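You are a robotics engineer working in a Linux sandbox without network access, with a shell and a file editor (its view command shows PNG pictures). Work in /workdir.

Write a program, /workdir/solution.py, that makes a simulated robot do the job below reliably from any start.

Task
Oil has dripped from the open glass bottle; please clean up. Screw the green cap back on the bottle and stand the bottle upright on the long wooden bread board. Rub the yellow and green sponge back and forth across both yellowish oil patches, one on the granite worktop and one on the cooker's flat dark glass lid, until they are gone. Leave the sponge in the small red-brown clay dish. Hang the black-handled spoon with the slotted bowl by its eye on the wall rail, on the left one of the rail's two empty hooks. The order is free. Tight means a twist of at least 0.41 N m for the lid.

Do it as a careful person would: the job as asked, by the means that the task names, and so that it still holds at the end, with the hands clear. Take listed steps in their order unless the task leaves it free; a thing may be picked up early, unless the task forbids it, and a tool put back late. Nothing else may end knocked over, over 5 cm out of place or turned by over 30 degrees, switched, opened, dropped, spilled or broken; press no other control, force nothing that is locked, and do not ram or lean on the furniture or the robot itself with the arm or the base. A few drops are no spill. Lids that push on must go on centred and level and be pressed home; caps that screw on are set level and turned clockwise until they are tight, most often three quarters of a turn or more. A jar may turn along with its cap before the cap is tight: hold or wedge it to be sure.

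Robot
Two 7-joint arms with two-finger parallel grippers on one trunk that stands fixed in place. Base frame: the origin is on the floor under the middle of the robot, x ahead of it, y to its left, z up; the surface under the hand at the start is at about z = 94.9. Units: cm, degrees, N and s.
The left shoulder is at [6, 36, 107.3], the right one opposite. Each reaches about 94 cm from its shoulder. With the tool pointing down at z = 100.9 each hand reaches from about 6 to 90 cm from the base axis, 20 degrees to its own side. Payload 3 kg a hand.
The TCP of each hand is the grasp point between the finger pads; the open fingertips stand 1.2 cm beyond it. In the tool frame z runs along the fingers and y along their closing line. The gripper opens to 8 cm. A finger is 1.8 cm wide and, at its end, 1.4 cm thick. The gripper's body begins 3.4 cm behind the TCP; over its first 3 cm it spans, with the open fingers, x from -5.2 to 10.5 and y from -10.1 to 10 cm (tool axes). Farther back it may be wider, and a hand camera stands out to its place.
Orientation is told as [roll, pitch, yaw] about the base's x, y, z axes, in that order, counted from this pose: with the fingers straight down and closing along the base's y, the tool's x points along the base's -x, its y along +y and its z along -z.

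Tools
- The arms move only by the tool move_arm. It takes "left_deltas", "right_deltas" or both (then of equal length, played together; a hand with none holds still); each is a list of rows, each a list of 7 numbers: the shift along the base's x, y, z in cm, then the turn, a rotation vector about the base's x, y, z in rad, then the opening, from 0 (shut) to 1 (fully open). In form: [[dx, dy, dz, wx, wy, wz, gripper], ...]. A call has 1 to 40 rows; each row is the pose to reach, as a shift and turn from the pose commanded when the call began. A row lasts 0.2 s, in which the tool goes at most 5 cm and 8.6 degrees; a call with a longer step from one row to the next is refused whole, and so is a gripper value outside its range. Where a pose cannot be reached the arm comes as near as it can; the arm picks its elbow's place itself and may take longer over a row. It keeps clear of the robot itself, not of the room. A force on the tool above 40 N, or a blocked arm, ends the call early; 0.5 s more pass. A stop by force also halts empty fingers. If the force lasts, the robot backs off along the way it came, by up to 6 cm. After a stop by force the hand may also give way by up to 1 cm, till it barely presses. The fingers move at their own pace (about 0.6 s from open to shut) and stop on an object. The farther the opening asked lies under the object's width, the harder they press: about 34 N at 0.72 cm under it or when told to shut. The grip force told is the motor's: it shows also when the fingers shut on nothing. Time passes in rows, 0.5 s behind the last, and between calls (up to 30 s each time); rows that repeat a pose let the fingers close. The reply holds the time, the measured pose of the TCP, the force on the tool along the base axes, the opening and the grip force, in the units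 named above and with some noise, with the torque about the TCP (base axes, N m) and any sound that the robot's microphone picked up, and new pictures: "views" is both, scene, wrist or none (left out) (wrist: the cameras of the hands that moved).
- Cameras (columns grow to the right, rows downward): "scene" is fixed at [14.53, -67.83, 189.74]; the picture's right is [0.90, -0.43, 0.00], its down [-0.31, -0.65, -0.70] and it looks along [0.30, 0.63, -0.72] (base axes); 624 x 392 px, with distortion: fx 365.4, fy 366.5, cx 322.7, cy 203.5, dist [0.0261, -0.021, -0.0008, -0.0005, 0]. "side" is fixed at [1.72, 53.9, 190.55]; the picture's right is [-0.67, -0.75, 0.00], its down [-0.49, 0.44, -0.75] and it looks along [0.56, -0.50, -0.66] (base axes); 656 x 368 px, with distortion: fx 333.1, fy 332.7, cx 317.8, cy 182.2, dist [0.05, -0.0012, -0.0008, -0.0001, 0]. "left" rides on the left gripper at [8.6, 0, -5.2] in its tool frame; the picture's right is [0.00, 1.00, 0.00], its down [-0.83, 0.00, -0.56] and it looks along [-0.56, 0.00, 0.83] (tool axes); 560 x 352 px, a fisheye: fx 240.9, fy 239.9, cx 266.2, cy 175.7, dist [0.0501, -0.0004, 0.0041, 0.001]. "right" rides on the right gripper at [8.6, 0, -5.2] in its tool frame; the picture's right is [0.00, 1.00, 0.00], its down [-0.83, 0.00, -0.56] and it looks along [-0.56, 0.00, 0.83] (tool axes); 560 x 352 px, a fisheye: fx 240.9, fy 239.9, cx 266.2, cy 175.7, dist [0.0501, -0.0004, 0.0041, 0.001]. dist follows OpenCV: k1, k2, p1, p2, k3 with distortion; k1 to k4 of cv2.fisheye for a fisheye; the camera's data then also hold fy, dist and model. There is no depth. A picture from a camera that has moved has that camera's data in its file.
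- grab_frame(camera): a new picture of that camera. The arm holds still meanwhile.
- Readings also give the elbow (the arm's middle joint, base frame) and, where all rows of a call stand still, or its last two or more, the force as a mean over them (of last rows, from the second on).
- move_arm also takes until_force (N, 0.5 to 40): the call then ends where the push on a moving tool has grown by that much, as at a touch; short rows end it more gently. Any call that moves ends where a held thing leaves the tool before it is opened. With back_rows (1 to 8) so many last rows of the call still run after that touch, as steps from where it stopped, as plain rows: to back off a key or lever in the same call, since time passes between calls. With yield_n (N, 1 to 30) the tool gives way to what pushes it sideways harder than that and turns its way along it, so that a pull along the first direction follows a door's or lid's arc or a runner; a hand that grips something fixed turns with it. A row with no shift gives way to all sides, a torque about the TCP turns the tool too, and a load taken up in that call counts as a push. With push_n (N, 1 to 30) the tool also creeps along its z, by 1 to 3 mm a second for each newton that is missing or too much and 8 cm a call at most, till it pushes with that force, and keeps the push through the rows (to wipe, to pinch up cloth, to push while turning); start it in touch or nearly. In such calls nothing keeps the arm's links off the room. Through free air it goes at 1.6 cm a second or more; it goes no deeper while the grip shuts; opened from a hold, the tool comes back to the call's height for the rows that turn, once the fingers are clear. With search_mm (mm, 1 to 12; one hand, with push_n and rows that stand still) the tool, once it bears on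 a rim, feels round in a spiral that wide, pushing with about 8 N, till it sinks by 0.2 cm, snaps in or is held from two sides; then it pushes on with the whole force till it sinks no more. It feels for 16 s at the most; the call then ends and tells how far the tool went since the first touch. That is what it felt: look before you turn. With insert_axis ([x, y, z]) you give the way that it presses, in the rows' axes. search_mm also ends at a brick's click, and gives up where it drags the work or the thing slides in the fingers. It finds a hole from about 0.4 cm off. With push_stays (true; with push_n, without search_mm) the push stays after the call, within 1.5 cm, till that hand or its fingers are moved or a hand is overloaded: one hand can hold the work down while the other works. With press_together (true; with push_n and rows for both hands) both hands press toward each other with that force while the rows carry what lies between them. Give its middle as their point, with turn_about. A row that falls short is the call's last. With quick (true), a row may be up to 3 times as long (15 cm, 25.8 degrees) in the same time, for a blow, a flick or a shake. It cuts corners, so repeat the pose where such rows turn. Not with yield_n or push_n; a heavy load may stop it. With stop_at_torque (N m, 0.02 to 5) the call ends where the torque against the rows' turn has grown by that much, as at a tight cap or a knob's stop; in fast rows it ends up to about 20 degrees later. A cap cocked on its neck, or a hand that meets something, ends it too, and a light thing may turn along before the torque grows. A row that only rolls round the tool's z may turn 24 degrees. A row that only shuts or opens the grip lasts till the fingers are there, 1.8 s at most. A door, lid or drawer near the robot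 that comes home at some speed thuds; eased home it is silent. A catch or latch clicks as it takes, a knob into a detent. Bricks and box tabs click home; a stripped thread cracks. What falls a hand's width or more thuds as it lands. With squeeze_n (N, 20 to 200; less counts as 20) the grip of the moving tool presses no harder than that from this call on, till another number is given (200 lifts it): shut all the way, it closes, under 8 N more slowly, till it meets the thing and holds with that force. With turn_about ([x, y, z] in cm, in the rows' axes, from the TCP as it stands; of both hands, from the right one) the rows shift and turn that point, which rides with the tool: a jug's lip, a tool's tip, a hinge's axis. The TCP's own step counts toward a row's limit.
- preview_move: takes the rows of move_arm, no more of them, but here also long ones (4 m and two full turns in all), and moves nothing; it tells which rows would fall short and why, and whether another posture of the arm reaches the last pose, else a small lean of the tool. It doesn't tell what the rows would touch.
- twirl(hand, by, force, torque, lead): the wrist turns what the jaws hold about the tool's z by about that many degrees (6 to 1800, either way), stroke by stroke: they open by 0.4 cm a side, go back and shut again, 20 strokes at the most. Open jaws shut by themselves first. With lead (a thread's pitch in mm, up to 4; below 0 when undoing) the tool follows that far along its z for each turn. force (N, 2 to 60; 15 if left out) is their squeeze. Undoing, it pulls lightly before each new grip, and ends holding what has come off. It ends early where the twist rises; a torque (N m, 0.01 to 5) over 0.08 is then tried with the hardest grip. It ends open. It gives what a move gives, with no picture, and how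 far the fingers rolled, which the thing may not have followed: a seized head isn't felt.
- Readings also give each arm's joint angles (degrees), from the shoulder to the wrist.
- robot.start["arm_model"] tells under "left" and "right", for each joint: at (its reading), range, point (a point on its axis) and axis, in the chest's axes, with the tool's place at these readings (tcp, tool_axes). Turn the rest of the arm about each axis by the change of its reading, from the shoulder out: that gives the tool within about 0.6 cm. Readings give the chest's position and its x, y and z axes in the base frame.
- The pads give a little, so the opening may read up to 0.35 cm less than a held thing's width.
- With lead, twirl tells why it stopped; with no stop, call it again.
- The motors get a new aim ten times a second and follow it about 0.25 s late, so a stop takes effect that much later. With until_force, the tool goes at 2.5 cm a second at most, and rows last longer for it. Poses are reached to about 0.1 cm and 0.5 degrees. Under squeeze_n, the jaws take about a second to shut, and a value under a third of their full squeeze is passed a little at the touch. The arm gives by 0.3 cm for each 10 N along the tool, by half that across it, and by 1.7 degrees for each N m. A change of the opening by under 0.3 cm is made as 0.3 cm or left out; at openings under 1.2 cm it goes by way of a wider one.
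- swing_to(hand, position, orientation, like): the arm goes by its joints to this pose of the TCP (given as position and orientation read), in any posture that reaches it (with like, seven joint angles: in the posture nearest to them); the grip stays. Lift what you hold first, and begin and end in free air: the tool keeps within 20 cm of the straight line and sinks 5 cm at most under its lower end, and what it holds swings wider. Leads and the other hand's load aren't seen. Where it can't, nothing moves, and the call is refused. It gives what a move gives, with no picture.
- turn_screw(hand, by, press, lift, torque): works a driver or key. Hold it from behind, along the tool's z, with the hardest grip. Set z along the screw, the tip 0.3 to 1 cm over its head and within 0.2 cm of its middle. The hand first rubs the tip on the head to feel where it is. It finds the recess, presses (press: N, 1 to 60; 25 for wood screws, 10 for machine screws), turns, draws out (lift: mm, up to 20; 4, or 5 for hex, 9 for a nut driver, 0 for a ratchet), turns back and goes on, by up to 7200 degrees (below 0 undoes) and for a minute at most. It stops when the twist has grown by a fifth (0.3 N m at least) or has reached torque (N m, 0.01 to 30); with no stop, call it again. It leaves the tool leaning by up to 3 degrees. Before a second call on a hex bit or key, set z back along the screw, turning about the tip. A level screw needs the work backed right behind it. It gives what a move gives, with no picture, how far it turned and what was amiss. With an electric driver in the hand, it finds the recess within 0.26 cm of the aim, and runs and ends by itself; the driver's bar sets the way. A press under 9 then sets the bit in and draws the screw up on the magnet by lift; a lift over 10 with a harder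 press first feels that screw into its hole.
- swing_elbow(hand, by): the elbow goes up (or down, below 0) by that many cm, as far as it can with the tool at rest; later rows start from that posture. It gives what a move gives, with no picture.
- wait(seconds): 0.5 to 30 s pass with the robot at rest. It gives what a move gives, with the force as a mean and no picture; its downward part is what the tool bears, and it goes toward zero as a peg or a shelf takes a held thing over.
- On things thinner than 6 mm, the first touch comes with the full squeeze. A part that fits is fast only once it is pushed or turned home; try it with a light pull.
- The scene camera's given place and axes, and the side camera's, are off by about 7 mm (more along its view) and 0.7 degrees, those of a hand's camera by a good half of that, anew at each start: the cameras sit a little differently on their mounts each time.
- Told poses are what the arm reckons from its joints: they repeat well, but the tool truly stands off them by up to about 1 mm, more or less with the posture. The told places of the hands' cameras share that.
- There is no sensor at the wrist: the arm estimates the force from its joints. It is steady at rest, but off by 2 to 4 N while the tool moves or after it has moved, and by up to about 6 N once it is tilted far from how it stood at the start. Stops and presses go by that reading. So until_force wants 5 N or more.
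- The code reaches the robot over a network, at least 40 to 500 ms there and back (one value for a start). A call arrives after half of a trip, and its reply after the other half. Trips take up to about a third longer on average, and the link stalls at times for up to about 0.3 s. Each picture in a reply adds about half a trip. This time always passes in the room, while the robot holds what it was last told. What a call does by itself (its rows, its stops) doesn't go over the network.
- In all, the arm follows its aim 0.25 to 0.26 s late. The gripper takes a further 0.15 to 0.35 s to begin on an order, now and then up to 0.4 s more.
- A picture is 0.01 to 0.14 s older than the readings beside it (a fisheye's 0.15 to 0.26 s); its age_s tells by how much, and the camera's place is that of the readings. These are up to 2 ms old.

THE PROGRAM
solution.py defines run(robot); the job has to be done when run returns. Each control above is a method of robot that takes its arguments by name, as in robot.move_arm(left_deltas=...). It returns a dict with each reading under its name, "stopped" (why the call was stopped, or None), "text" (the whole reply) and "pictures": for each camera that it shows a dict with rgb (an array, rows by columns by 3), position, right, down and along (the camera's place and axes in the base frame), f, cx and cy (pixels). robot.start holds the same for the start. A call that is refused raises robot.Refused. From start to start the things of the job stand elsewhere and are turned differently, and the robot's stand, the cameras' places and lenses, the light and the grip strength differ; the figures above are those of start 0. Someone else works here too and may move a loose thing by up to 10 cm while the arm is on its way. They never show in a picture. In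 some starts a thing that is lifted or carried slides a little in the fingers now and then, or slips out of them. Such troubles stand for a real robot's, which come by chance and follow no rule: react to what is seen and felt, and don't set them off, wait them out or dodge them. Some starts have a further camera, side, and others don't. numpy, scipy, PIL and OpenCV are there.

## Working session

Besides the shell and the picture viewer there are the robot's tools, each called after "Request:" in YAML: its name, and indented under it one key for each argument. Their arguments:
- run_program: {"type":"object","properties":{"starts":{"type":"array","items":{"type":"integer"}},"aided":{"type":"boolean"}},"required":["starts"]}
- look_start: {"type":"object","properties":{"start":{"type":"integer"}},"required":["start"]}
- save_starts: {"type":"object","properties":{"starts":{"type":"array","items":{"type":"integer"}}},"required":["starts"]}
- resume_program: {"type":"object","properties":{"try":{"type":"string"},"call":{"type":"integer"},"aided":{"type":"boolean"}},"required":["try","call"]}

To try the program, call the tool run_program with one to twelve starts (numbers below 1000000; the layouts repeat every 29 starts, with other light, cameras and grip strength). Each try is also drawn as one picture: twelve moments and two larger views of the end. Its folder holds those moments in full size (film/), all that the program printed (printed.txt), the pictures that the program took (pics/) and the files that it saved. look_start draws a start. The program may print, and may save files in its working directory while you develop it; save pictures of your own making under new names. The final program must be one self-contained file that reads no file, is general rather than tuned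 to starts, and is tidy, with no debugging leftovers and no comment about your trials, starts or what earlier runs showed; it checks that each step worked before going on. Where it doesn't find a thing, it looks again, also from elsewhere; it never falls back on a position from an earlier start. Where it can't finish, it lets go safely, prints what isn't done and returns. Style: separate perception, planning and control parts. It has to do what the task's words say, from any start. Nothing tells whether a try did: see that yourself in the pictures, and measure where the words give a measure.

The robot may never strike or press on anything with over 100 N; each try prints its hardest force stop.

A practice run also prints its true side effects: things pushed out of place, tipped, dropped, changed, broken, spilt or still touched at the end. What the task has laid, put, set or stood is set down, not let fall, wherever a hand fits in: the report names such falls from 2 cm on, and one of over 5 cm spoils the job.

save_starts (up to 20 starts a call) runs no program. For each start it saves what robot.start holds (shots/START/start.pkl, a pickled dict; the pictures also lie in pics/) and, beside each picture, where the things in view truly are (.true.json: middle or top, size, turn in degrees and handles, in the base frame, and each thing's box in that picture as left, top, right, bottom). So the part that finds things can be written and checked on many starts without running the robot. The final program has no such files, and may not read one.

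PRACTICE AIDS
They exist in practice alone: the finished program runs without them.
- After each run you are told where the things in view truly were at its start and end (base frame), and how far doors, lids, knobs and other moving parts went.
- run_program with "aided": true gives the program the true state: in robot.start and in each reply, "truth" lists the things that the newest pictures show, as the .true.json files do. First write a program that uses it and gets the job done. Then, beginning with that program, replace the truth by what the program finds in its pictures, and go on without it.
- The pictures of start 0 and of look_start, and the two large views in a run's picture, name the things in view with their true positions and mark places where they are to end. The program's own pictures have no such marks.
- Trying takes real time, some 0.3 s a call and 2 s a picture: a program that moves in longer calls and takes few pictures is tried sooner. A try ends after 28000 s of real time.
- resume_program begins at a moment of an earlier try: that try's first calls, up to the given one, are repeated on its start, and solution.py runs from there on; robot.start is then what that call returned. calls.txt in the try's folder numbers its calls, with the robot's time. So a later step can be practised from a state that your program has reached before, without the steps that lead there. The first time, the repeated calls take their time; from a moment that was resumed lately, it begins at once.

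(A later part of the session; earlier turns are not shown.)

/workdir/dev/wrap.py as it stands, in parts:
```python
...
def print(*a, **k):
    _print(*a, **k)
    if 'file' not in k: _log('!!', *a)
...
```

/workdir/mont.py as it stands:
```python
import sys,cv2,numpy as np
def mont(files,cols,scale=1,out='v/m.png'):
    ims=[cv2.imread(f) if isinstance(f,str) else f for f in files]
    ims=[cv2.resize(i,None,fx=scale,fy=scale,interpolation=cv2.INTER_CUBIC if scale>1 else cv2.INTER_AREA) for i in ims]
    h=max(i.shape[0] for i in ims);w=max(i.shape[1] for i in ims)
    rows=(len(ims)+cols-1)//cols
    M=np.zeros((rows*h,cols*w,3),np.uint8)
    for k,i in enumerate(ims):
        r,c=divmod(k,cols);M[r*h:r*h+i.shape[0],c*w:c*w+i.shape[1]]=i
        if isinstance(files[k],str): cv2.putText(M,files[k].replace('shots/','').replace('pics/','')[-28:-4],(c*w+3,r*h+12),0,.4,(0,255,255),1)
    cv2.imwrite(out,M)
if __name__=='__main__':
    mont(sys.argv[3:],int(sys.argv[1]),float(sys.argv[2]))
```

Request:
run_program:
  starts: [906126,265396,981479,54698,674597,523613,524288,627616,781123,982504,644188,726842]

```text
start 906126: the program ran to its end; ended at 420 s after 148 calls; force stops 0; side effects: none; picture: runs/024_start906126/film.png
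truly, at the start (base frame, cm): screw-top oil bottle middle [47.8, 10.0, 107.3], turned 53.0 degrees; long bread board middle [65.0, -3.5, 95.7], turned -89.0 degrees; sponge middle [32.9, -20.3, 96.5]; small clay dish middle [40.4, 44.7, 96.8], turned 144.0 degrees; slotted spoon middle [61.6, 23.2, 95.7], turned -90.0 degrees; tool rail hook 6 top [79.8, -8.0, 137.1], turned -90.0 degrees
truly, at the end (base frame, cm): screw-top oil bottle middle [64.2, 7.5, 108.9], turned 22.0 degrees; long bread board middle [65.0, -3.5, 95.7], turned -89.0 degrees; sponge middle [40.4, 44.9, 97.3]; small clay dish middle [40.4, 44.7, 96.8], turned 144.0 degrees; slotted spoon middle [80.1, -8.0, 120.7], turned 98.0 degrees; tool rail hook 6 top [79.8, -8.0, 137.1], turned -90.0 degrees; coffee cup middle [64.1, 61.9, 105.1], turned 7.0 degrees; coffee cup middle [70.9, 58.4, 117.5], turned -164.0 degrees; coffee cup middle [68.2, 57.5, 104.9], turned 137.0 degrees; serving spoon middle [80.1, -19.5, 119.6], turned -90.0 degrees; mug tree middle [68.0, 61.0, 113.5], turned -65.0 degrees; lid middle [64.2, 7.5, 120.9], turned -7.0 degrees; microwave stop button middle [55.2, 77.6, 105.4], slid to -0.0 (shut 0.0, open 0.3); microwave start button middle [59.2, 75.2, 105.4], slid to -0.0 (shut 0.0, open 0.3)
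truly, parts that move: cooker glass lid turns from 0 (shut) to 90 (open) degrees: -0 at the start, -0 to -0 on the way, -0 at the end; microwave time dial turns from 0 (shut) to 330 (open) degrees: -0 at the start, -0 to -0 on the way, -0 at the end; microwave stop button slides from 0 (shut) to 3 (open) mm: -0 at the start, -0 to -0 on the way, -0 at the end; microwave start button slides from 0 (shut) to 3 (open) mm: -0 at the start, -0 to -0 on the way, -0 at the end
The job is done.

start 265396: the program ran to its end; ended at 366 s after 136 calls; force stops 0; side effects: none; picture: runs/024_start265396/film.png
truly, at the start (base frame, cm): screw-top oil bottle middle [51.1, 17.5, 107.3], turned -22.0 degrees; long bread board middle [70.0, 1.5, 95.7], turned -89.0 degrees; sponge middle [44.2, -13.0, 96.5]; small clay dish middle [35.3, 39.9, 96.8], turned 137.0 degrees; slotted spoon middle [66.6, 28.2, 95.7], turned -90.0 degrees; tool rail hook 6 top [84.8, -3.0, 137.1], turned -90.0 degrees
truly, at the end (base frame, cm): screw-top oil bottle middle [65.5, -16.3, 108.9], turned -67.0 degrees; long bread board middle [70.0, 1.5, 95.7], turned -89.0 degrees; sponge middle [35.3, 40.2, 97.3]; small clay dish middle [35.3, 40.1, 96.8], turned 138.0 degrees; slotted spoon middle [85.0, -2.9, 120.7], turned 100.0 degrees; tool rail hook 6 top [84.8, -3.0, 137.1], turned -90.0 degrees; cooker glass lid middle [49.1, -67.5, 94.0], turned to -0.0 degrees (shut 0.0, open 90.0); bottle opener middle [85.1, 18.7, 126.5], turned -90.0 degrees; sauce spoon middle [85.1, 25.5, 124.6], turned -90.0 degrees; potato masher middle [85.1, 12.5, 122.6], turned -90.0 degrees; lid middle [65.5, -16.3, 120.9], turned -23.0 degrees; tea strainer middle [85.0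, 4.5, 127.1], turned -90.0 degrees; balloon whisk middle [85.1, 31.5, 120.7], turned -90.0 degrees
truly, parts that move: top green drawer slides from 0 (shut) to 390 (open) mm: 0 at the start, 0 to 0 on the way, 0 at the end; oven dial turns from 0 (shut) to 240 (open) degrees: 0 at the start, 0 to 0 on the way, 0 at the end; cooker glass lid turns from 0 (shut) to 90 (open) degrees: -0 at the start, -0 to -0 on the way, -0 at the end; front left burner knob turns from 0 (shut) to 180 (open) degrees: 0 at the start, 0 to 0 on the way, 0 at the end; back left burner knob turns from 0 (shut) to 180 (open) degrees: 0 at the start, 0 to 0 on the way, 0 at the end; middle burner knob turns from 0 (shut) to 180 (open) degrees: 0 at the start, 0 to 0 on the way, 0 at the end
The job is done.

start 981479: the program ran to its end; ended at 398 s after 148 calls; force stops 0; side effects: none; picture: runs/024_start981479/film.png
truly, at the start (base frame, cm): screw-top oil bottle middle [35.6, 7.1, 107.3], turned -29.0 degrees; long bread board middle [65.0, -3.5, 95.7], turned -89.0 degrees; sponge middle [29.0, -21.7, 96.5]; small clay dish middle [37.6, 48.5, 96.8], turned 28.0 degrees; slotted spoon middle [61.6, 23.2, 95.7], turned -90.0 degrees; tool rail hook 6 top [79.8, -8.0, 137.1], turned -90.0 degrees
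truly, at the end (base frame, cm): screw-top oil bottle middle [64.4, 5.9, 108.9], turned -58.0 degrees; long bread board middle [65.0, -3.5, 95.7], turned -89.0 degrees; sponge middle [37.6, 48.9, 97.3]; small clay dish middle [37.6, 48.8, 96.8], turned 28.0 degrees; slotted spoon middle [80.0, -8.0, 120.7], turned 100.0 degrees; tool rail hook 6 top [79.8, -8.0, 137.1], turned -90.0 degrees; coffee cup middle [64.2, 58.6, 119.6], turned 71.0 degrees; coffee cup middle [64.1, 61.9, 105.1], turned 7.0 degrees; coffee cup middle [66.4, 64.8, 117.2], turned -58.0 degrees; coffee cup middle [70.9, 58.4, 117.5], turned -164.0 degrees; coffee cup middle [68.2, 57.5, 104.9], turned 137.0 degrees; serving spoon middle [80.1, -19.5, 119.6], turned -90.0 degrees; microwave time dial middle [57.1, 76.3, 111.9], turned to -0.0 degrees (shut 0.0, open 330.0); lid middle [64.4, 5.9, 120.9], turned -10.0 degrees; mug tree middle [68.0, 61.0, 113.5], turned -65.0 degrees; microwave stop button middle [55.2, 77.6, 105.4], slid to -0.0 (shut 0.0, open 0.3)
truly, parts that move: microwave time dial turns from 0 (shut) to 330 (open) degrees: -0 at the start, -0 to -0 on the way, -0 at the end; microwave stop button slides from 0 (shut) to 3 (open) mm: -0 at the start, -0 to -0 on the way, -0 at the end; microwave start button slides from 0 (shut) to 3 (open) mm: -0 at the start, -0 to -0 on the way, -0 at the end; top green drawer slides from 0 (shut) to 390 (open) mm: 0 at the start, 0 to 0 on the way, 0 at the end; oven dial turns from 0 (shut) to 240 (open) degrees: 0 at the start, 0 to 0 on the way, 0 at the end; cooker glass lid turns from 0 (shut) to 90 (open) degrees: -0 at the start, -0 to -0 on the way, -0 at the end; microwave door turns from 0 (shut) to 92 (open) degrees: 0 at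 the start, 0 to 0 on the way, 0 at the end
The job is done.

start 54698: the program ran to its end; ended at 623 s after 270 calls; force stops 0; side effects: oil bottle tipped; spilled 9 ml or g; something was spilt; picture: runs/024_start54698/film.png
truly, at the start (base frame, cm): screw-top oil bottle middle [38.6, 7.7, 107.3], turned -74.0 degrees; long bread board middle [70.0, -8.5, 95.7], turned -89.0 degrees; sponge middle [42.9, -26.2, 96.5]; small clay dish middle [56.8, 32.7, 96.8], turned -18.0 degrees; slotted spoon middle [66.6, 18.2, 95.7], turned -90.0 degrees; tool rail hook 6 top [84.8, -13.0, 137.1], turned -90.0 degrees
truly, at the end (base frame, cm): screw-top oil bottle middle [47.7, 4.5, 98.2], turned -151.0 degrees; long bread board middle [70.2, -8.5, 95.7], turned -89.0 degrees; sponge middle [56.8, 32.8, 97.3]; small clay dish middle [56.8, 32.7, 96.8], turned -18.0 degrees; slotted spoon middle [85.1, -12.8, 120.7], turned 100.0 degrees; tool rail hook 6 top [84.8, -13.0, 137.1], turned -90.0 degrees; coffee cup middle [69.2, 53.6, 119.6], turned 71.0 degrees; serving spoon middle [85.0, -24.5, 119.6], turned -90.0 degrees; coffee cup middle [69.2, 56.9, 105.1], turned 7.0 degrees; coffee cup middle [71.5, 59.8, 117.2], turned -58.0 degrees; coffee cup middle [75.9, 53.4, 117.5], turned -164.0 degrees; coffee cup middle [73.2, 52.5, 104.9], turned 137.0 degrees
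truly, parts that move: microwave time dial turns from 0 (shut) to 330 (open) degrees: -0 at the start, -0 to -0 on the way, -0 at the end; microwave stop button slides from 0 (shut) to 3 (open) mm: -0 at the start, -0 to -0 on the way, -0 at the end; microwave start button slides from 0 (shut) to 3 (open) mm: -0 at the start, -0 to -0 on the way, -0 at the end; cooker glass lid turns from 0 (shut) to 90 (open) degrees: -0 at the start, -0 to -0 on the way, -0 at the end; top green drawer slides from 0 (shut) to 390 (open) mm: 0 at the start, 0 to 0 on the way, 0 at the end; oven dial turns from 0 (shut) to 240 (open) degrees: 0 at the start, 0 to 0 on the way, 0 at the end; front left burner knob turns from 0 (shut) to 180 (open) degrees: 0 at the start, 0 to 0 on the way, 0 at the end
Trouble: the bottle isn't where it was.
Trouble: the fingers met something on their way round the cap.
Trouble: the fingers met something on their way round the cap.
Trouble: the fingers met something on their way round the cap.
Trouble: the fingers met something on their way round the cap.
Trouble: the fingers met something on their way round the cap.
Trouble: the fingers met something on their way round the cap.
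Not done: the bottle isn't capped and on the board (the fingers met something on their way round the cap).

start 674597: the program ran to its end; ended at 393 s after 141 calls; force stops 0; side effects: none; picture: runs/024_start674597/film.png
truly, at the start (base frame, cm): screw-top oil bottle middle [47.3, 5.3, 107.3], turned -117.0 degrees; long bread board middle [65.0, -3.5, 95.7], turned -89.0 degrees; sponge middle [35.0, -21.1, 96.5]; small clay dish middle [39.6, 41.6, 96.8], turned -89.0 degrees; slotted spoon middle [61.6, 23.2, 95.7], turned -90.0 degrees; tool rail hook 6 top [79.8, -8.0, 137.1], turned -90.0 degrees
truly, at the end (base frame, cm): screw-top oil bottle middle [63.9, 6.2, 108.9], turned -130.0 degrees; long bread board middle [65.0, -3.5, 95.7], turned -89.0 degrees; sponge middle [39.6, 41.5, 97.3]; small clay dish middle [39.6, 41.6, 96.8], turned -89.0 degrees; slotted spoon middle [80.2, -8.0, 120.7], turned 101.0 degrees; tool rail hook 6 top [79.8, -8.0, 137.1], turned -90.0 degrees; coffee cup middle [64.2, 58.6, 119.6], turned 71.0 degrees; coffee cup middle [64.1, 61.9, 105.1], turned 7.0 degrees; coffee cup middle [66.4, 64.8, 117.2], turned -58.0 degrees; coffee cup middle [70.9, 58.4, 117.5], turned -164.0 degrees; coffee cup middle [68.2, 57.5, 104.9], turned 137.0 degrees; serving spoon middle [80.1, -19.5, 119.6], turned -90.0 degrees; microwave time dial middle [57.1, 76.3, 111.9], turned to -0.0 degrees (shut 0.0, open 330.0); lid middle [63.9, 6.2, 120.9], turned -8.0 degrees; mug tree middle [68.0, 61.0, 113.5], turned -65.0 degrees; microwave stop button middle [55.2, 77.6, 105.4], slid to -0.0 (shut 0.0, open 0.3)
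truly, parts that move: top green drawer slides from 0 (shut) to 390 (open) mm: 0 at the start, 0 to 0 on the way, 0 at the end; oven dial turns from 0 (shut) to 240 (open) degrees: 0 at the start, 0 to 0 on the way, 0 at the end; cooker glass lid turns from 0 (shut) to 90 (open) degrees: -0 at the start, -0 to -0 on the way, -0 at the end; microwave time dial turns from 0 (shut) to 330 (open) degrees: -0 at the start, -0 to -0 on the way, -0 at the end; microwave stop button slides from 0 (shut) to 3 (open) mm: -0 at the start, -0 to -0 on the way, -0 at the end; microwave start button slides from 0 (shut) to 3 (open) mm: -0 at the start, -0 to -0 on the way, -0 at the end
The job is done.

start 523613: the program ran to its end; ended at 384 s after 147 calls; force stops 0; side effects: none; picture: runs/024_start523613/film.png
truly, at the start (base frame, cm): screw-top oil bottle middle [48.1, 4.7, 107.3], turned 111.0 degrees; long bread board middle [65.0, -3.5, 95.7], turned -89.0 degrees; sponge middle [29.3, -19.6, 96.5]; small clay dish middle [45.1, 36.9, 96.8], turned -99.0 degrees; slotted spoon middle [61.6, 23.2, 95.7], turned -90.0 degrees; tool rail hook 6 top [79.8, -8.0, 137.1], turned -90.0 degrees
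truly, at the end (base frame, cm): screw-top oil bottle middle [65.4, 7.0, 108.9], turned 105.0 degrees; long bread board middle [65.0, -3.5, 95.7], turned -89.0 degrees; sponge middle [45.1, 36.8, 97.3]; small clay dish middle [45.1, 36.9, 96.8], turned -99.0 degrees; slotted spoon middle [80.0, -7.8, 120.7], turned 100.0 degrees; tool rail hook 6 top [79.8, -8.0, 137.1], turned -90.0 degrees; coffee cup middle [64.2, 58.6, 119.6], turned 71.0 degrees; coffee cup middle [64.2, 61.9, 105.1], turned 7.0 degrees; coffee cup middle [66.5, 64.8, 117.2], turned -58.0 degrees; coffee cup middle [70.9, 58.4, 117.5], turned -164.0 degrees; coffee cup middle [68.2, 57.5, 104.9], turned 137.0 degrees; serving spoon middle [80.0, -19.5, 119.6], turned -90.0 degrees; microwave time dial middle [57.1, 76.2, 111.9], turned to -0.0 degrees (shut 0.0, open 330.0); mug tree middle [68.0, 61.0, 113.5], turned -65.0 degrees; lid middle [65.4, 7.0, 120.9], turned 0.0 degrees; microwave stop button middle [55.2, 77.6, 105.4], slid to -0.0 (shut 0.0, open 0.3)
truly, parts that move: microwave time dial turns from 0 (shut) to 330 (open) degrees: -0 at the start, -0 to -0 on the way, -0 at the end; microwave stop button slides from 0 (shut) to 3 (open) mm: -0 at the start, -0 to -0 on the way, -0 at the end; top green drawer slides from 0 (shut) to 390 (open) mm: 0 at the start, 0 to 0 on the way, 0 at the end; oven dial turns from 0 (shut) to 240 (open) degrees: 0 at the start, 0 to 0 on the way, 0 at the end; cooker glass lid turns from 0 (shut) to 90 (open) degrees: -0 at the start, -0 to -0 on the way, -0 at the end; microwave start button slides from 0 (shut) to 3 (open) mm: -0 at the start, -0 to -0 on the way, -0 at the end
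The job is done.

start 524288: the program ran to its end; ended at 425 s after 140 calls; force stops 0; side effects: none; picture: runs/024_start524288/film.png
truly, at the start (base frame, cm): screw-top oil bottle middle [32.0, 7.8, 107.3], turned 101.0 degrees; long bread board middle [70.0, -8.5, 95.7], turned -89.0 degrees; sponge middle [51.0, -24.1, 96.5]; small clay dish middle [43.2, 34.1, 96.8], turned -82.0 degrees; slotted spoon middle [66.6, 18.2, 95.7], turned -90.0 degrees; tool rail hook 6 top [84.8, -13.0, 137.1], turned -90.0 degrees
truly, at the end (base frame, cm): screw-top oil bottle middle [70.0, 3.0, 108.9], turned 74.0 degrees; long bread board middle [70.0, -8.5, 95.7], turned -89.0 degrees; sponge middle [43.2, 34.1, 97.3]; small clay dish middle [43.2, 34.1, 96.8], turned -82.0 degrees; slotted spoon middle [85.0, -12.8, 120.7], turned 103.0 degrees; tool rail hook 6 top [84.8, -13.0, 137.1], turned -90.0 degrees; coffee cup middle [69.2, 53.6, 119.6], turned 71.0 degrees; serving spoon middle [85.0, -24.5, 119.6], turned -90.0 degrees; microwave time dial middle [62.1, 71.2, 111.9], turned to -0.0 degrees (shut 0.0, open 330.0); coffee cup middle [69.2, 56.9, 105.1], turned 7.0 degrees; coffee cup middle [71.5, 59.8, 117.2], turned -58.0 degrees; microwave stop button middle [60.2, 72.6, 105.4], slid to -0.0 (shut 0.0, open 0.3); coffee cup middle [73.2, 52.5, 104.9], turned 137.0 degrees; coffee cup middle [75.9, 53.4, 117.5], turned -164.0 degrees; microwave start button middle [64.2, 70.2, 105.4], slid to -0.0 (shut 0.0, open 0.3); lid middle [70.0, 3.0, 120.9], turned -25.0 degrees
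truly, parts that move: microwave time dial turns from 0 (shut) to 330 (open) degrees: -0 at the start, -0 to -0 on the way, -0 at the end; microwave stop button slides from 0 (shut) to 3 (open) mm: -0 at the start, -0 to -0 on the way, -0 at the end; microwave start button slides from 0 (shut) to 3 (open) mm: -0 at the start, -0 to -0 on the way, -0 at the end; oven dial turns from 0 (shut) to 240 (open) degrees: 0 at the start, 0 to 0 on the way, 0 at the end; cooker glass lid turns from 0 (shut) to 90 (open) degrees: -0 at the start, -0 to -0 on the way, -0 at the end; front left burner knob turns from 0 (shut) to 180 (open) degrees: 0 at the start, 0 to 0 on the way, 0 at the end
The job is done.

start 627616: the program ran to its end; ended at 371 s after 137 calls; force stops 0; side effects: none; picture: runs/024_start627616/film.png
truly, at the start (base frame, cm): screw-top oil bottle middle [40.3, 16.9, 107.3], turned -64.0 degrees; long bread board middle [70.0, -3.5, 95.7], turned -89.0 degrees; sponge middle [40.1, -18.4, 96.5]; small clay dish middle [50.6, 45.8, 96.8], turned 169.0 degrees; slotted spoon middle [66.6, 23.2, 95.7], turned -90.0 degrees; tool rail hook 6 top [84.8, -8.0, 137.1], turned -90.0 degrees
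truly, at the end (base frame, cm): screw-top oil bottle middle [69.8, 6.0, 108.9], turned -92.0 degrees; long bread board middle [70.0, -3.5, 95.7], turned -89.0 degrees; sponge middle [50.6, 45.7, 97.4]; small clay dish middle [50.6, 45.8, 96.8], turned 169.0 degrees; slotted spoon middle [85.1, -8.0, 120.7], turned 101.0 degrees; tool rail hook 6 top [84.8, -8.0, 137.1], turned -90.0 degrees; coffee cup middle [69.2, 58.6, 119.6], turned 71.0 degrees; serving spoon middle [85.0, -19.5, 119.6], turned -90.0 degrees; lid middle [69.8, 6.0, 120.9], turned -12.0 degrees; coffee cup middle [69.2, 61.9, 105.1], turned 7.0 degrees; coffee cup middle [71.5, 64.8, 117.2], turned -58.0 degrees
truly, parts that move: top green drawer slides from 0 (shut) to 390 (open) mm: 0 at the start, 0 to 0 on the way, 0 at the end; oven dial turns from 0 (shut) to 240 (open) degrees: 0 at the start, 0 to 0 on the way, 0 at the end; cooker glass lid turns from 0 (shut) to 90 (open) degrees: -0 at the start, -0 to -0 on the way, -0 at the end; front left burner knob turns from 0 (shut) to 180 (open) degrees: 0 at the start, 0 to 0 on the way, 0 at the end; microwave start button slides from 0 (shut) to 3 (open) mm: -0 at the start, -0 to -0 on the way, -0 at the end; microwave stop button slides from 0 (shut) to 3 (open) mm: -0 at the start, -0 to -0 on the way, -0 at the end; microwave time dial turns from 0 (shut) to 330 (open) degrees: -0 at the start, -0 to -0 on the way, -0 at the end
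The job is done.

start 781123: the program ran to its end; ended at 355 s after 137 calls; force stops 0; side effects: none; picture: runs/024_start781123/film.png
truly, at the start (base frame, cm): screw-top oil bottle middle [34.8, 11.0, 107.3], turned -16.0 degrees; long bread board middle [65.0, -3.5, 95.7], turned -89.0 degrees; sponge middle [35.9, -19.6, 96.5]; small clay dish middle [45.1, 40.5, 96.8], turned -106.0 degrees; slotted spoon middle [61.6, 23.2, 95.7], turned -90.0 degrees; tool rail hook 6 top [79.8, -8.0, 137.1], turned -90.0 degrees
truly, at the end (base frame, cm): screw-top oil bottle middle [64.9, 6.2, 108.9], turned -45.0 degrees; long bread board middle [65.0, -3.5, 95.7], turned -89.0 degrees; sponge middle [45.1, 40.5, 97.3]; small clay dish middle [45.1, 40.5, 96.8], turned -106.0 degrees; slotted spoon middle [80.0, -8.1, 120.7], turned 100.0 degrees; tool rail hook 6 top [79.8, -8.0, 137.1], turned -90.0 degrees; coffee cup middle [64.2, 58.6, 119.6], turned 71.0 degrees; coffee cup middle [64.2, 61.9, 105.1], turned 7.0 degrees; coffee cup middle [66.5, 64.8, 117.2], turned -58.0 degrees; coffee cup middle [70.9, 58.4, 117.5], turned -164.0 degrees; coffee cup middle [68.2, 57.5, 104.9], turned 137.0 degrees; serving spoon middle [80.0, -19.5, 119.6], turned -90.0 degrees; microwave time dial middle [57.1, 76.2, 111.9], turned to -0.0 degrees (shut 0.0, open 330.0); mug tree middle [68.0, 61.0, 113.5], turned -65.0 degrees; lid middle [64.9, 6.2, 120.9], turned -6.0 degrees; microwave stop button middle [55.2, 77.6, 105.4], slid to -0.0 (shut 0.0, open 0.3)
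truly, parts that move: microwave time dial turns from 0 (shut) to 330 (open) degrees: -0 at the start, -0 to -0 on the way, -0 at the end; microwave stop button slides from 0 (shut) to 3 (open) mm: -0 at the start, -0 to -0 on the way, -0 at the end; microwave start button slides from 0 (shut) to 3 (open) mm: -0 at the start, -0 to -0 on the way, -0 at the end; oven dial turns from 0 (shut) to 240 (open) degrees: 0 at the start, 0 to 0 on the way, 0 at the end; cooker glass lid turns from 0 (shut) to 90 (open) degrees: -0 at the start, -0 to -0 on the way, -0 at the end; front left burner knob turns from 0 (shut) to 180 (open) degrees: 0 at the start, 0 to 0 on the way, 0 at the end; back left burner knob turns from 0 (shut) to 180 (open) degrees: 0 at the start, 0 to 0 on the way, 0 at the end; middle burner knob turns from 0 (shut) to 180 (open) degrees: 0 at the start, 0 to 0 on the way, 0 at the end
The job is done.

start 982504: the program ran to its end; ended at 366 s after 141 calls; force stops 0; side effects: none; picture: runs/024_start982504/film.png
truly, at the start (base frame, cm): screw-top oil bottle middle [34.4, 11.9, 107.3], turned 174.0 degrees; long bread board middle [66.4, -4.8, 95.7], turned -90.0 degrees; sponge middle [36.9, -19.0, 96.5]; small clay dish middle [37.4, 37.0, 96.8], turned -79.0 degrees; slotted spoon middle [61.6, 23.0, 95.7], turned -90.0 degrees; tool rail hook 6 top [79.8, -8.0, 137.1], turned -90.0 degrees
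truly, at the end (base frame, cm): screw-top oil bottle middle [66.5, 6.9, 108.9], turned 144.0 degrees; long bread board middle [66.4, -4.8, 95.7], turned -90.0 degrees; sponge middle [37.4, 36.9, 97.3]; small clay dish middle [37.4, 37.0, 96.8], turned -79.0 degrees; slotted spoon middle [80.1, -8.3, 120.6], turned 87.0 degrees; tool rail hook 6 top [79.8, -8.0, 137.1], turned -90.0 degrees; coffee cup middle [64.2, 58.6, 119.6], turned 71.0 degrees; coffee cup middle [64.2, 61.9, 105.1], turned 7.0 degrees; coffee cup middle [66.5, 64.8, 117.2], turned -58.0 degrees; coffee cup middle [70.9, 58.4, 117.5], turned -164.0 degrees; coffee cup middle [68.2, 57.5, 104.9], turned 137.0 degrees; serving spoon middle [80.0, -19.5, 119.6], turned -90.0 degrees; microwave time dial middle [57.1, 76.2, 111.9], turned to -0.0 degrees (shut 0.0, open 330.0); mug tree middle [68.0, 61.0, 113.5], turned -65.0 degrees; microwave stop button middle [55.2, 77.6, 105.4], slid to -0.0 (shut 0.0, open 0.3); microwave start button middle [59.2, 75.2, 105.4], slid to -0.0 (shut 0.0, open 0.3)
truly, parts that move: microwave time dial turns from 0 (shut) to 330 (open) degrees: -0 at the start, -0 to -0 on the way, -0 at the end; microwave start button slides from 0 (shut) to 3 (open) mm: -0 at the start, -0 to -0 on the way, -0 at the end; microwave stop button slides from 0 (shut) to 3 (open) mm: -0 at the start, -0 to -0 on the way, -0 at the end; top green drawer slides from 0 (shut) to 390 (open) mm: 0 at the start, 0 to 0 on the way, 0 at the end; oven dial turns from 0 (shut) to 240 (open) degrees: 0 at the start, 0 to 0 on the way, 0 at the end; cooker glass lid turns from 0 (shut) to 90 (open) degrees: -0 at the start, -0 to -0 on the way, -0 at the end; front left burner knob turns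 from 0 (shut) to 180 (open) degrees: 0 at the start, 0 to 0 on the way, 0 at the end; back left burner knob turns from 0 (shut) to 180 (open) degrees: 0 at the start, 0 to 0 on the way, 0 at the end
The job is done.

start 644188: the program ran to its end; ended at 384 s after 136 calls; force stops 0; side effects: none; picture: runs/024_start644188/film.png
truly, at the start (base frame, cm): screw-top oil bottle middle [34.7, 5.2, 107.3], turned -7.0 degrees; long bread board middle [70.0, -3.5, 95.7], turned -89.0 degrees; sponge middle [45.5, -19.9, 96.5]; small clay dish middle [47.4, 39.7, 96.8], turned 90.0 degrees; slotted spoon middle [66.6, 23.2, 95.7], turned -90.0 degrees; tool rail hook 6 top [84.8, -8.0, 137.1], turned -90.0 degrees
truly, at the end (base frame, cm): screw-top oil bottle middle [69.5, 8.1, 108.9], turned -43.0 degrees; long bread board middle [70.0, -3.5, 95.7], turned -89.0 degrees; sponge middle [47.4, 39.4, 97.3]; small clay dish middle [47.4, 39.6, 96.8], turned 90.0 degrees; slotted spoon middle [85.2, -8.0, 120.7], turned 101.0 degrees; tool rail hook 6 top [84.8, -8.0, 137.1], turned -90.0 degrees; coffee cup middle [69.2, 58.6, 119.6], turned 71.0 degrees; serving spoon middle [85.0, -19.5, 119.6], turned -90.0 degrees; coffee cup middle [69.2, 61.9, 105.1], turned 7.0 degrees; lid middle [69.5, 8.1, 120.9], turned -13.0 degrees; coffee cup middle [71.5, 64.8, 117.2], turned -58.0 degrees
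truly, parts that move: top green drawer slides from 0 (shut) to 390 (open) mm: 0 at the start, 0 to 0 on the way, 0 at the end; oven dial turns from 0 (shut) to 240 (open) degrees: 0 at the start, 0 to 0 on the way, 0 at the end; cooker glass lid turns from 0 (shut) to 90 (open) degrees: -0 at the start, -0 to -0 on the way, -0 at the end; microwave start button slides from 0 (shut) to 3 (open) mm: -0 at the start, -0 to -0 on the way, -0 at the end; microwave time dial turns from 0 (shut) to 330 (open) degrees: -0 at the start, -0 to -0 on the way, -0 at the end
The job is done.

start 726842: the program ran to its end; ended at 510 s after 179 calls; force stops 0; side effects: none; picture: runs/024_start726842/film.png
truly, at the start (base frame, cm): screw-top oil bottle middle [34.1, 14.0, 107.3], turned 120.0 degrees; long bread board middle [65.0, -3.5, 95.7], turned -89.0 degrees; sponge middle [38.0, -21.5, 96.5]; small clay dish middle [55.5, 41.2, 96.8], turned 13.0 degrees; slotted spoon middle [61.6, 23.2, 95.7], turned -90.0 degrees; tool rail hook 6 top [79.8, -8.0, 137.1], turned -90.0 degrees
truly, at the end (base frame, cm): screw-top oil bottle middle [65.0, 8.1, 108.9], turned 93.0 degrees; long bread board middle [65.0, -3.5, 95.7], turned -89.0 degrees; sponge middle [55.5, 41.0, 97.3]; small clay dish middle [55.5, 41.2, 96.8], turned 13.0 degrees; slotted spoon middle [80.2, -7.9, 120.7], turned 76.0 degrees; tool rail hook 6 top [79.8, -8.0, 137.1], turned -90.0 degrees; coffee cup middle [64.2, 58.6, 119.6], turned 71.0 degrees; coffee cup middle [64.2, 61.9, 105.1], turned 7.0 degrees; coffee cup middle [66.5, 64.8, 117.2], turned -58.0 degrees; coffee cup middle [70.9, 58.4, 117.5], turned -164.0 degrees; serving spoon middle [80.0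, -19.5, 119.6], turned -90.0 degrees; coffee cup middle [68.2, 57.5, 104.9], turned 137.0 degrees; microwave time dial middle [57.1, 76.2, 111.9], turned to -0.0 degrees (shut 0.0, open 330.0); mug tree middle [68.0, 61.0, 113.5], turned -65.0 degrees; microwave start button middle [59.2, 75.2, 105.4], slid to -0.0 (shut 0.0, open 0.3); lid middle [65.0, 8.1, 120.9], turned -5.0 degrees
truly, parts that move: microwave stop button slides from 0 (shut) to 3 (open) mm: -0 at the start, -0 to -0 on the way, -0 at the end; microwave start button slides from 0 (shut) to 3 (open) mm: -0 at the start, -0 to -0 on the way, -0 at the end; microwave time dial turns from 0 (shut) to 330 (open) degrees: -0 at the start, -0 to -0 on the way, -0 at the end; top green drawer slides from 0 (shut) to 390 (open) mm: 0 at the start, 0 to 0 on the way, 0 at the end; cooker glass lid turns from 0 (shut) to 90 (open) degrees: -0 at the start, -0 to -0 on the way, -0 at the end; front left burner knob turns from 0 (shut) to 180 (open) degrees: 0 at the start, 0 to 0 on the way, 0 at the end; back left burner knob turns from 0 (shut) to 180 (open) degrees: 0 at the start, 0 to 0 on the way, 0 at the end; middle burner knob turns from 0 (shut) to 180 (open) degrees: 0 at the start, 0 to 0 on the way, 0 at the end
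Trouble: the right arm didn't get where it was sent: stopped in row 11 (right hand): the held thing left the tool; the commanded pose is now the measured one.
Trouble: the right arm didn't get where it was sent: stopped in row 5 (right hand): the held thing left the tool; the commanded pose is now the measured one.
The job is done.
```

```bash
cd /workdir; cp solution.py /tmp/v024.py; ls runs/024_start54698; head -40 runs/024_start54698/calls.txt | cut -c1-260; ls runs/024_start54698/pics | head -60
```

```text
calls.txt
film
film.png
pics
printed.txt
solution.py
1 1.8 s move_arm
2 3.8 s move_arm
3 5.7 s move_arm
4 6.5 s move_arm
5 9.9 s move_arm
6 10.8 s move_arm
7 14.1 s move_arm
8 15.0 s move_arm
9 18.3 s move_arm
10 19.2 s move_arm
11 29.4 s move_arm
12 31.9 s move_arm
13 32.8 s move_arm
14 34.7 s move_arm
15 35.6 s move_arm
16 39.5 s move_arm
17 42.5 s move_arm
18 45.4 s move_arm
19 46.3 s move_arm
20 48.2 s move_arm
21 50.1 s move_arm
22 52.0 s move_arm
23 57.0 s move_arm
24 57.9 s move_arm
25 58.9 s move_arm
26 60.2 s move_arm
27 61.8 s move_arm
28 63.5 s move_arm
29 65.3 s move_arm
30 66.2 s move_arm
31 67.6 s move_arm
32 70.9 s move_arm
33 73.8 s move_arm
34 75.3 s swing_to
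35 77.2 s move_arm
36 78.1 s move_arm
37 81.4 s move_arm
38 82.3 s move_arm
39 85.7 s move_arm
40 86.6 s move_arm
000_left.json
000_left.png
000_right.json
000_right.png
000_scene.json
000_scene.png
000_side.json
000_side.png
005_left.json
005_left.png
005_right.json
005_right.png
007_left.json
007_left.png
007_right.json
007_right.png
010_left.json
010_left.png
010_right.json
010_right.png
013_left.json
013_left.png
013_right.json
013_right.png
017_left.json
017_left.png
017_right.json
017_right.png
020_left.json
020_left.png
020_right.json
020_right.png
025_right.json
025_right.png
032_right.json
032_right.png
039_right.json
039_right.png
047_left.json
047_left.png
047_right.json
047_right.png
049_left.json
049_left.png
049_right.json
049_right.png
052_left.json
052_left.png
052_right.json
052_right.png
055_left.json
055_left.png
055_right.json
055_right.png
058_left.json
058_left.png
058_right.json
058_right.png
060_left.json
060_left.png
```

View /workdir/runs/024_start54698/film.png

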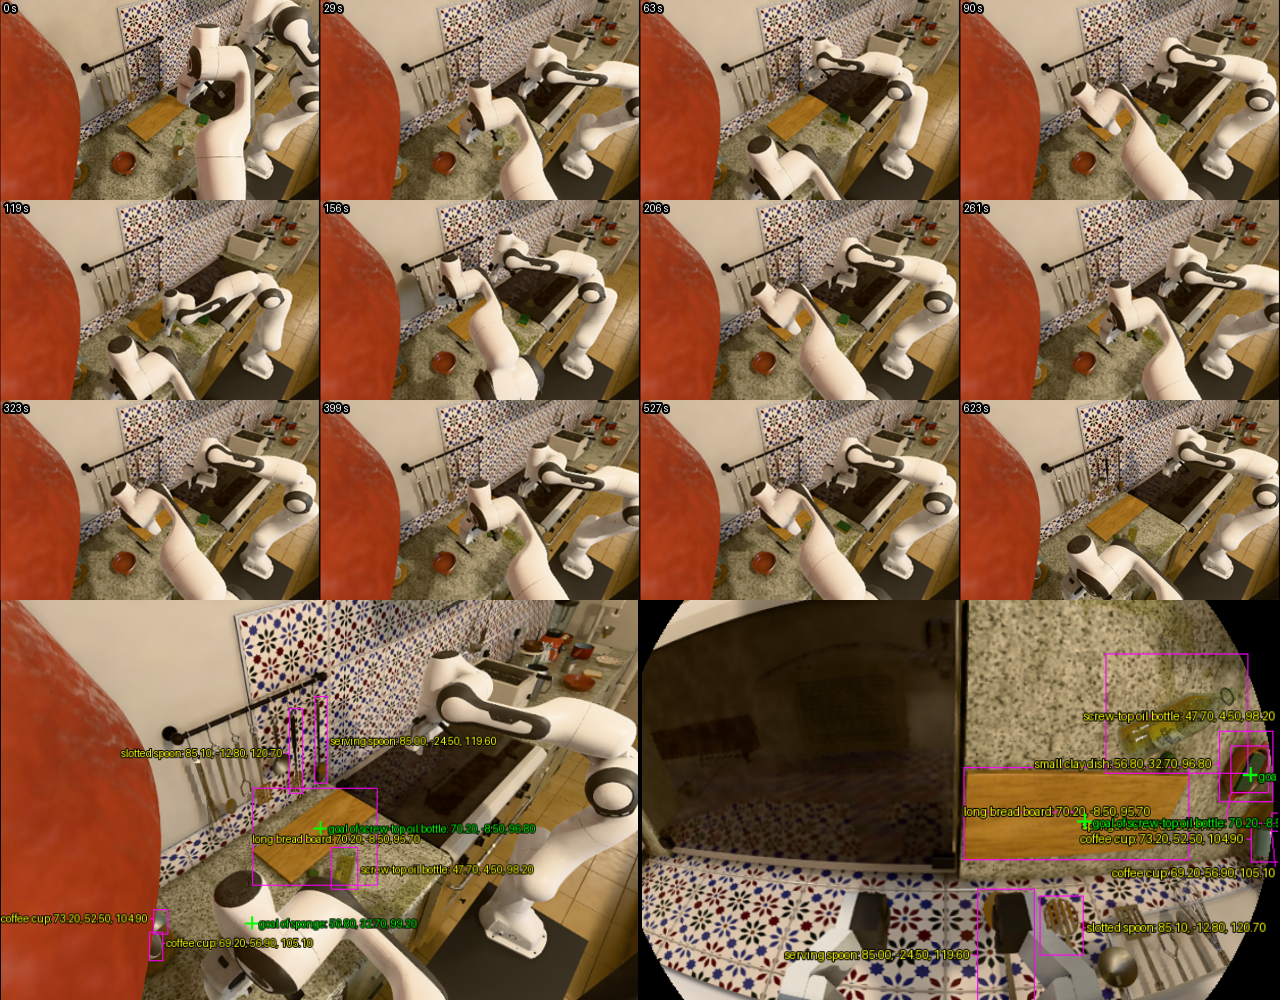

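```bash
cd /workdir; python3 - <<'E'
from PIL import Image
d='runs/024_start54698/pics/';e='runs/024_start627616/pics/'
import os
print(sorted(f for f in os.listdir(e) if f.endswith('right.png'))[:14])
fs=[d+'025_right.png',d+'032_right.png',d+'039_right.png']
g=sorted(f for f in os.listdir(e) if f.endswith('right.png'))[7:10]
fs+= [e+x for x in g]
im=Image.new('RGB',(560*3,352*2))
for i,f in enumerate(fs): im.paste(Image.open(f),(560*(i%3),352*(i//3)))
im.save('v/m.png')
E
```

```text
['000_right.png', '005_right.png', '007_right.png', '010_right.png', '012_right.png', '016_right.png', '019_right.png', '024_right.png', '031_right.png', '038_right.png', '041_right.png', '046_right.png', '049_right.png', '053_right.png']
```

View /workdir/v/m.png

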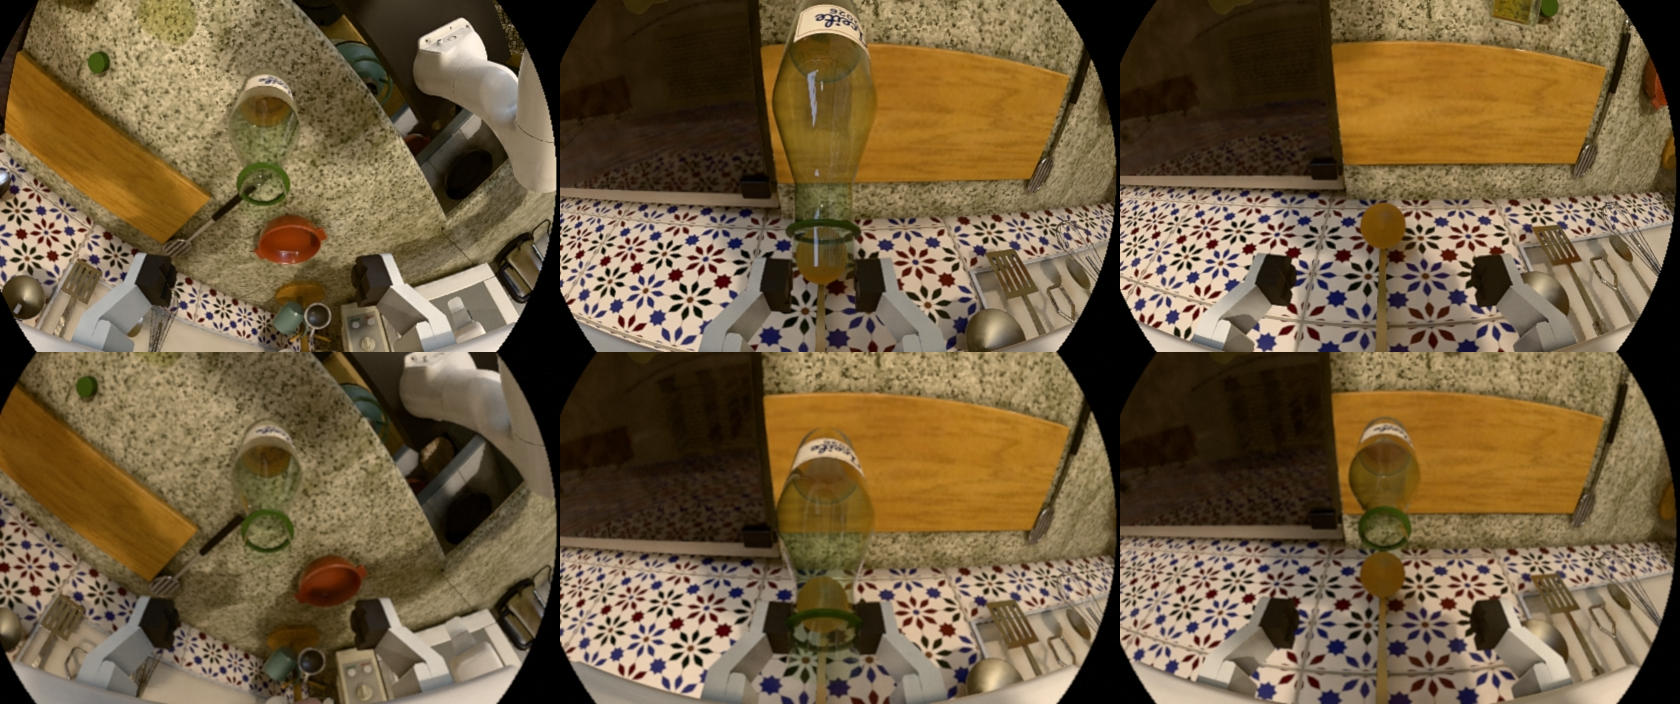

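```bash
cd /workdir; cat t40.py; python3 t40.py 2>&1 | tail -60 | cut -c1-220; cat dv.py | head -60
```

```text
import sys,re,glob
for d in sorted(glob.glob('runs/0*')):
    if int(d[5:8])<8: continue
    try: L=open(d+'/log.txt').read().split('\n')
    except: continue
    R=[]
    for l in L:
        m=re.match(r'(\d+) t\S+ (\S+) ([LR]) (\[.*?\]) (\[.*?\]) F (\[.*?\]).* w (\S+) (\S+) q \[.*?\] (.*)',l)
        if m: R.append((m[2],eval(m[4]),eval(m[6]),float(m[7]),m[9]))
    o=[];odd=False
    for i,r in enumerate(R):
        if 'stand_bottle' in r[0] and r[0].endswith('put_down/feel'):
            dz=r[1][2]-R[i-1][1][2]+1.4;o.append('top %.2f'%dz);odd|=abs(dz)>.3
        if r[0].endswith('shift_bottle/feel'):
            w0=[x for x in R[:i] if x[0].endswith('bottle_held/grip')][-1];dz=r[1][2]-w0[1][2];o.append('side %.2f w %.2f'%(dz,r[3]-w0[3]));odd|=abs(dz)>.25 or abs(r[3]-w0[3])>.08
        if 'left the tool' in r[4]: o.append('LEFT '+r[0][-40:]+str(r[1]));odd=True
    t=[l[12:50] for l in L if l.startswith('!! Trouble') and ('slid' in l or 'turned' in l or 'should be' in l)]
    if odd or t: print(d[5:],o,t)
print(len(glob.glob('runs/0*')))
008_start1005 ['LEFT nd_bottle_on_board/carry_onto/carry/move[37.84, 14.69, 120.99]', 'top -0.09', 'side -0.02 w 0.00'] []
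008_start48 ['top -0.06', 'side -0.02 w -0.12'] []
008_start64 ['top -0.03', 'side -0.06 w -0.11'] []
009_start2008 ['top 0.02', 'side 0.01 w 0.00', 'LEFT hang_spoon/move[55.64, 23.14, 99.45]', 'LEFT hang_spoon/move[56.02, 23.92, 99.41]'] []
009_start3023 ['top 0.03', 'side 0.59 w -0.09'] []
009_start8020 ['top 0.03', 'side 0.02 w -0.09'] []
010_start10025 ['top -0.06', 'side -0.01 w 0.00'] ["the sponge isn't in the right hand as "]
010_start10032 ['top -0.07', 'side -0.01 w 0.00'] ["the sponge isn't in the left hand as i"]
012_start20362 ['top -0.03', 'side -0.05 w -0.09'] []
012_start20978 ['top 0.00', 'side -0.02 w -0.14'] []
012_start21066 ['LEFT nd_bottle_on_board/carry_onto/carry/move[35.87, 7.53, 121.06]', 'top 0.04', 'side 0.04 w 0.00'] []
012_start21242 ['top -0.01', 'side 0.01 w 0.00'] ["the sponge isn't in the right hand as "]
012_start21594 ['top 0.11', 'side 0.05 w -0.12'] []
012_start21858 ['top -0.07', 'side 0.62 w -0.19'] []
012_start22122 ['top 0.04', 'side 0.00 w -0.02'] ["the sponge isn't in the left hand as i"]
013_start22122 ['LEFT move[38.99, 12.05, 101.7]'] []
015_start274631 ['top -0.05', 'side -0.01 w -0.13'] []
015_start688002 ['top -0.05', 'side -0.02 w -0.09'] []
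015_start831553 ['top 0.05', 'side -0.02 w -0.09'] []
017_start274631 ['top 0.05', 'side -0.07 w -0.10'] []
018_start492813 ['top 0.02', 'side 0.84 w -0.39', 'LEFT hang_spoon/move[46.82, 19.21, 111.74]'] ['the spoon has turned in the fingers.']
018_start785789 ['top 0.05', 'side 0.96 w -0.74'] []
022_start21858 ['top 0.02', 'side 1.26 w -0.27'] []
022_start492813 ['top 0.01', 'side -0.01 w -0.09'] []
023_start785789 ['top 0.41', 'side -0.03 w 0.00', 'side 0.02 w 0.00'] []
94
import glob,json,os,sys,time,pickle
for f in sorted(glob.glob('/workdir/src/*.py')): exec(compile(open(f).read(),f,'exec'))
from mont import mont
np.set_printoptions(precision=2,suppress=True,linewidth=200)
def load(f):
    f=f[:-4] if f.endswith('.png') else f
    d=json.load(open(f+'.json'));d['rgb']=cv2.imread(f+'.png')[...,::-1].copy();return d
def V(f,m=None):
    h='left' if 'left' in os.path.basename(f) else 'right'
    return View(h,load(f),np.zeros(6) if m is None else m[h])
def u8(a): 
    a=np.clip(a,0,255).astype(np.uint8)
    return np.ascontiguousarray(a[...,::-1]) if a.ndim==3 else cv2.cvtColor(a,cv2.COLOR_GRAY2BGR)
def truth(s):
    T={}
    for f in glob.glob(f'/workdir/shots/{s%29}/pics/*.true.json'):
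        for t in json.load(open(f))['things']: T[t['name'].split()[-1]]=t
    return T
def pics(d): return sorted(glob.glob(f'{d}/pics/*_left.png')+glob.glob(f'{d}/pics/*_right.png'))
def survey(d,pat='00[0-6]'):
    fs=sorted(glob.glob(f'{d}/pics/{pat}_[lr]*.png')) if '004_' in d else pics(d)[2:10]
    c=f'{d}/cal.pkl'.replace('/','_');c='v/'+c
    if os.path.exists(c): m,bal=pickle.load(open(c,'rb'))
    else:
        vs=[V(f) for f in fs];m=calibrate_mounts(vs) if len(vs)>2 else {h:np.zeros(6) for h in HANDS};bal={h:calibrate_balance([v for v in vs if v.hand==h]) for h in HANDS};pickle.dump((m,bal),open(c,'wb'))
    def mk(f):
        f=f if '/' in f else f'{d}/pics/{f}'
        h='left' if 'left' in os.path.basename(f) else 'right';return View(h,load(f),m[h],bal[h])
    return [mk(f) for f in fs],mk

def listing(d):
    for f in pics(d):
        j=json.load(open(f[:-4]+'.json'));print(os.path.basename(f),np.array(j['position']),np.array(j['along']))
def near(d,p,r=3):
    return [f for f in pics(d) if distance(json.load(open(f[:-4]+'.json'))['position'],p)<r]
def surveys(d):
    P=pics(d);first=json.load(open(P[2][:-4]+'.json'))['position']
    return [P[P.index(f):P.index(f)+8] for f in near(d,first,1.0)]
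```

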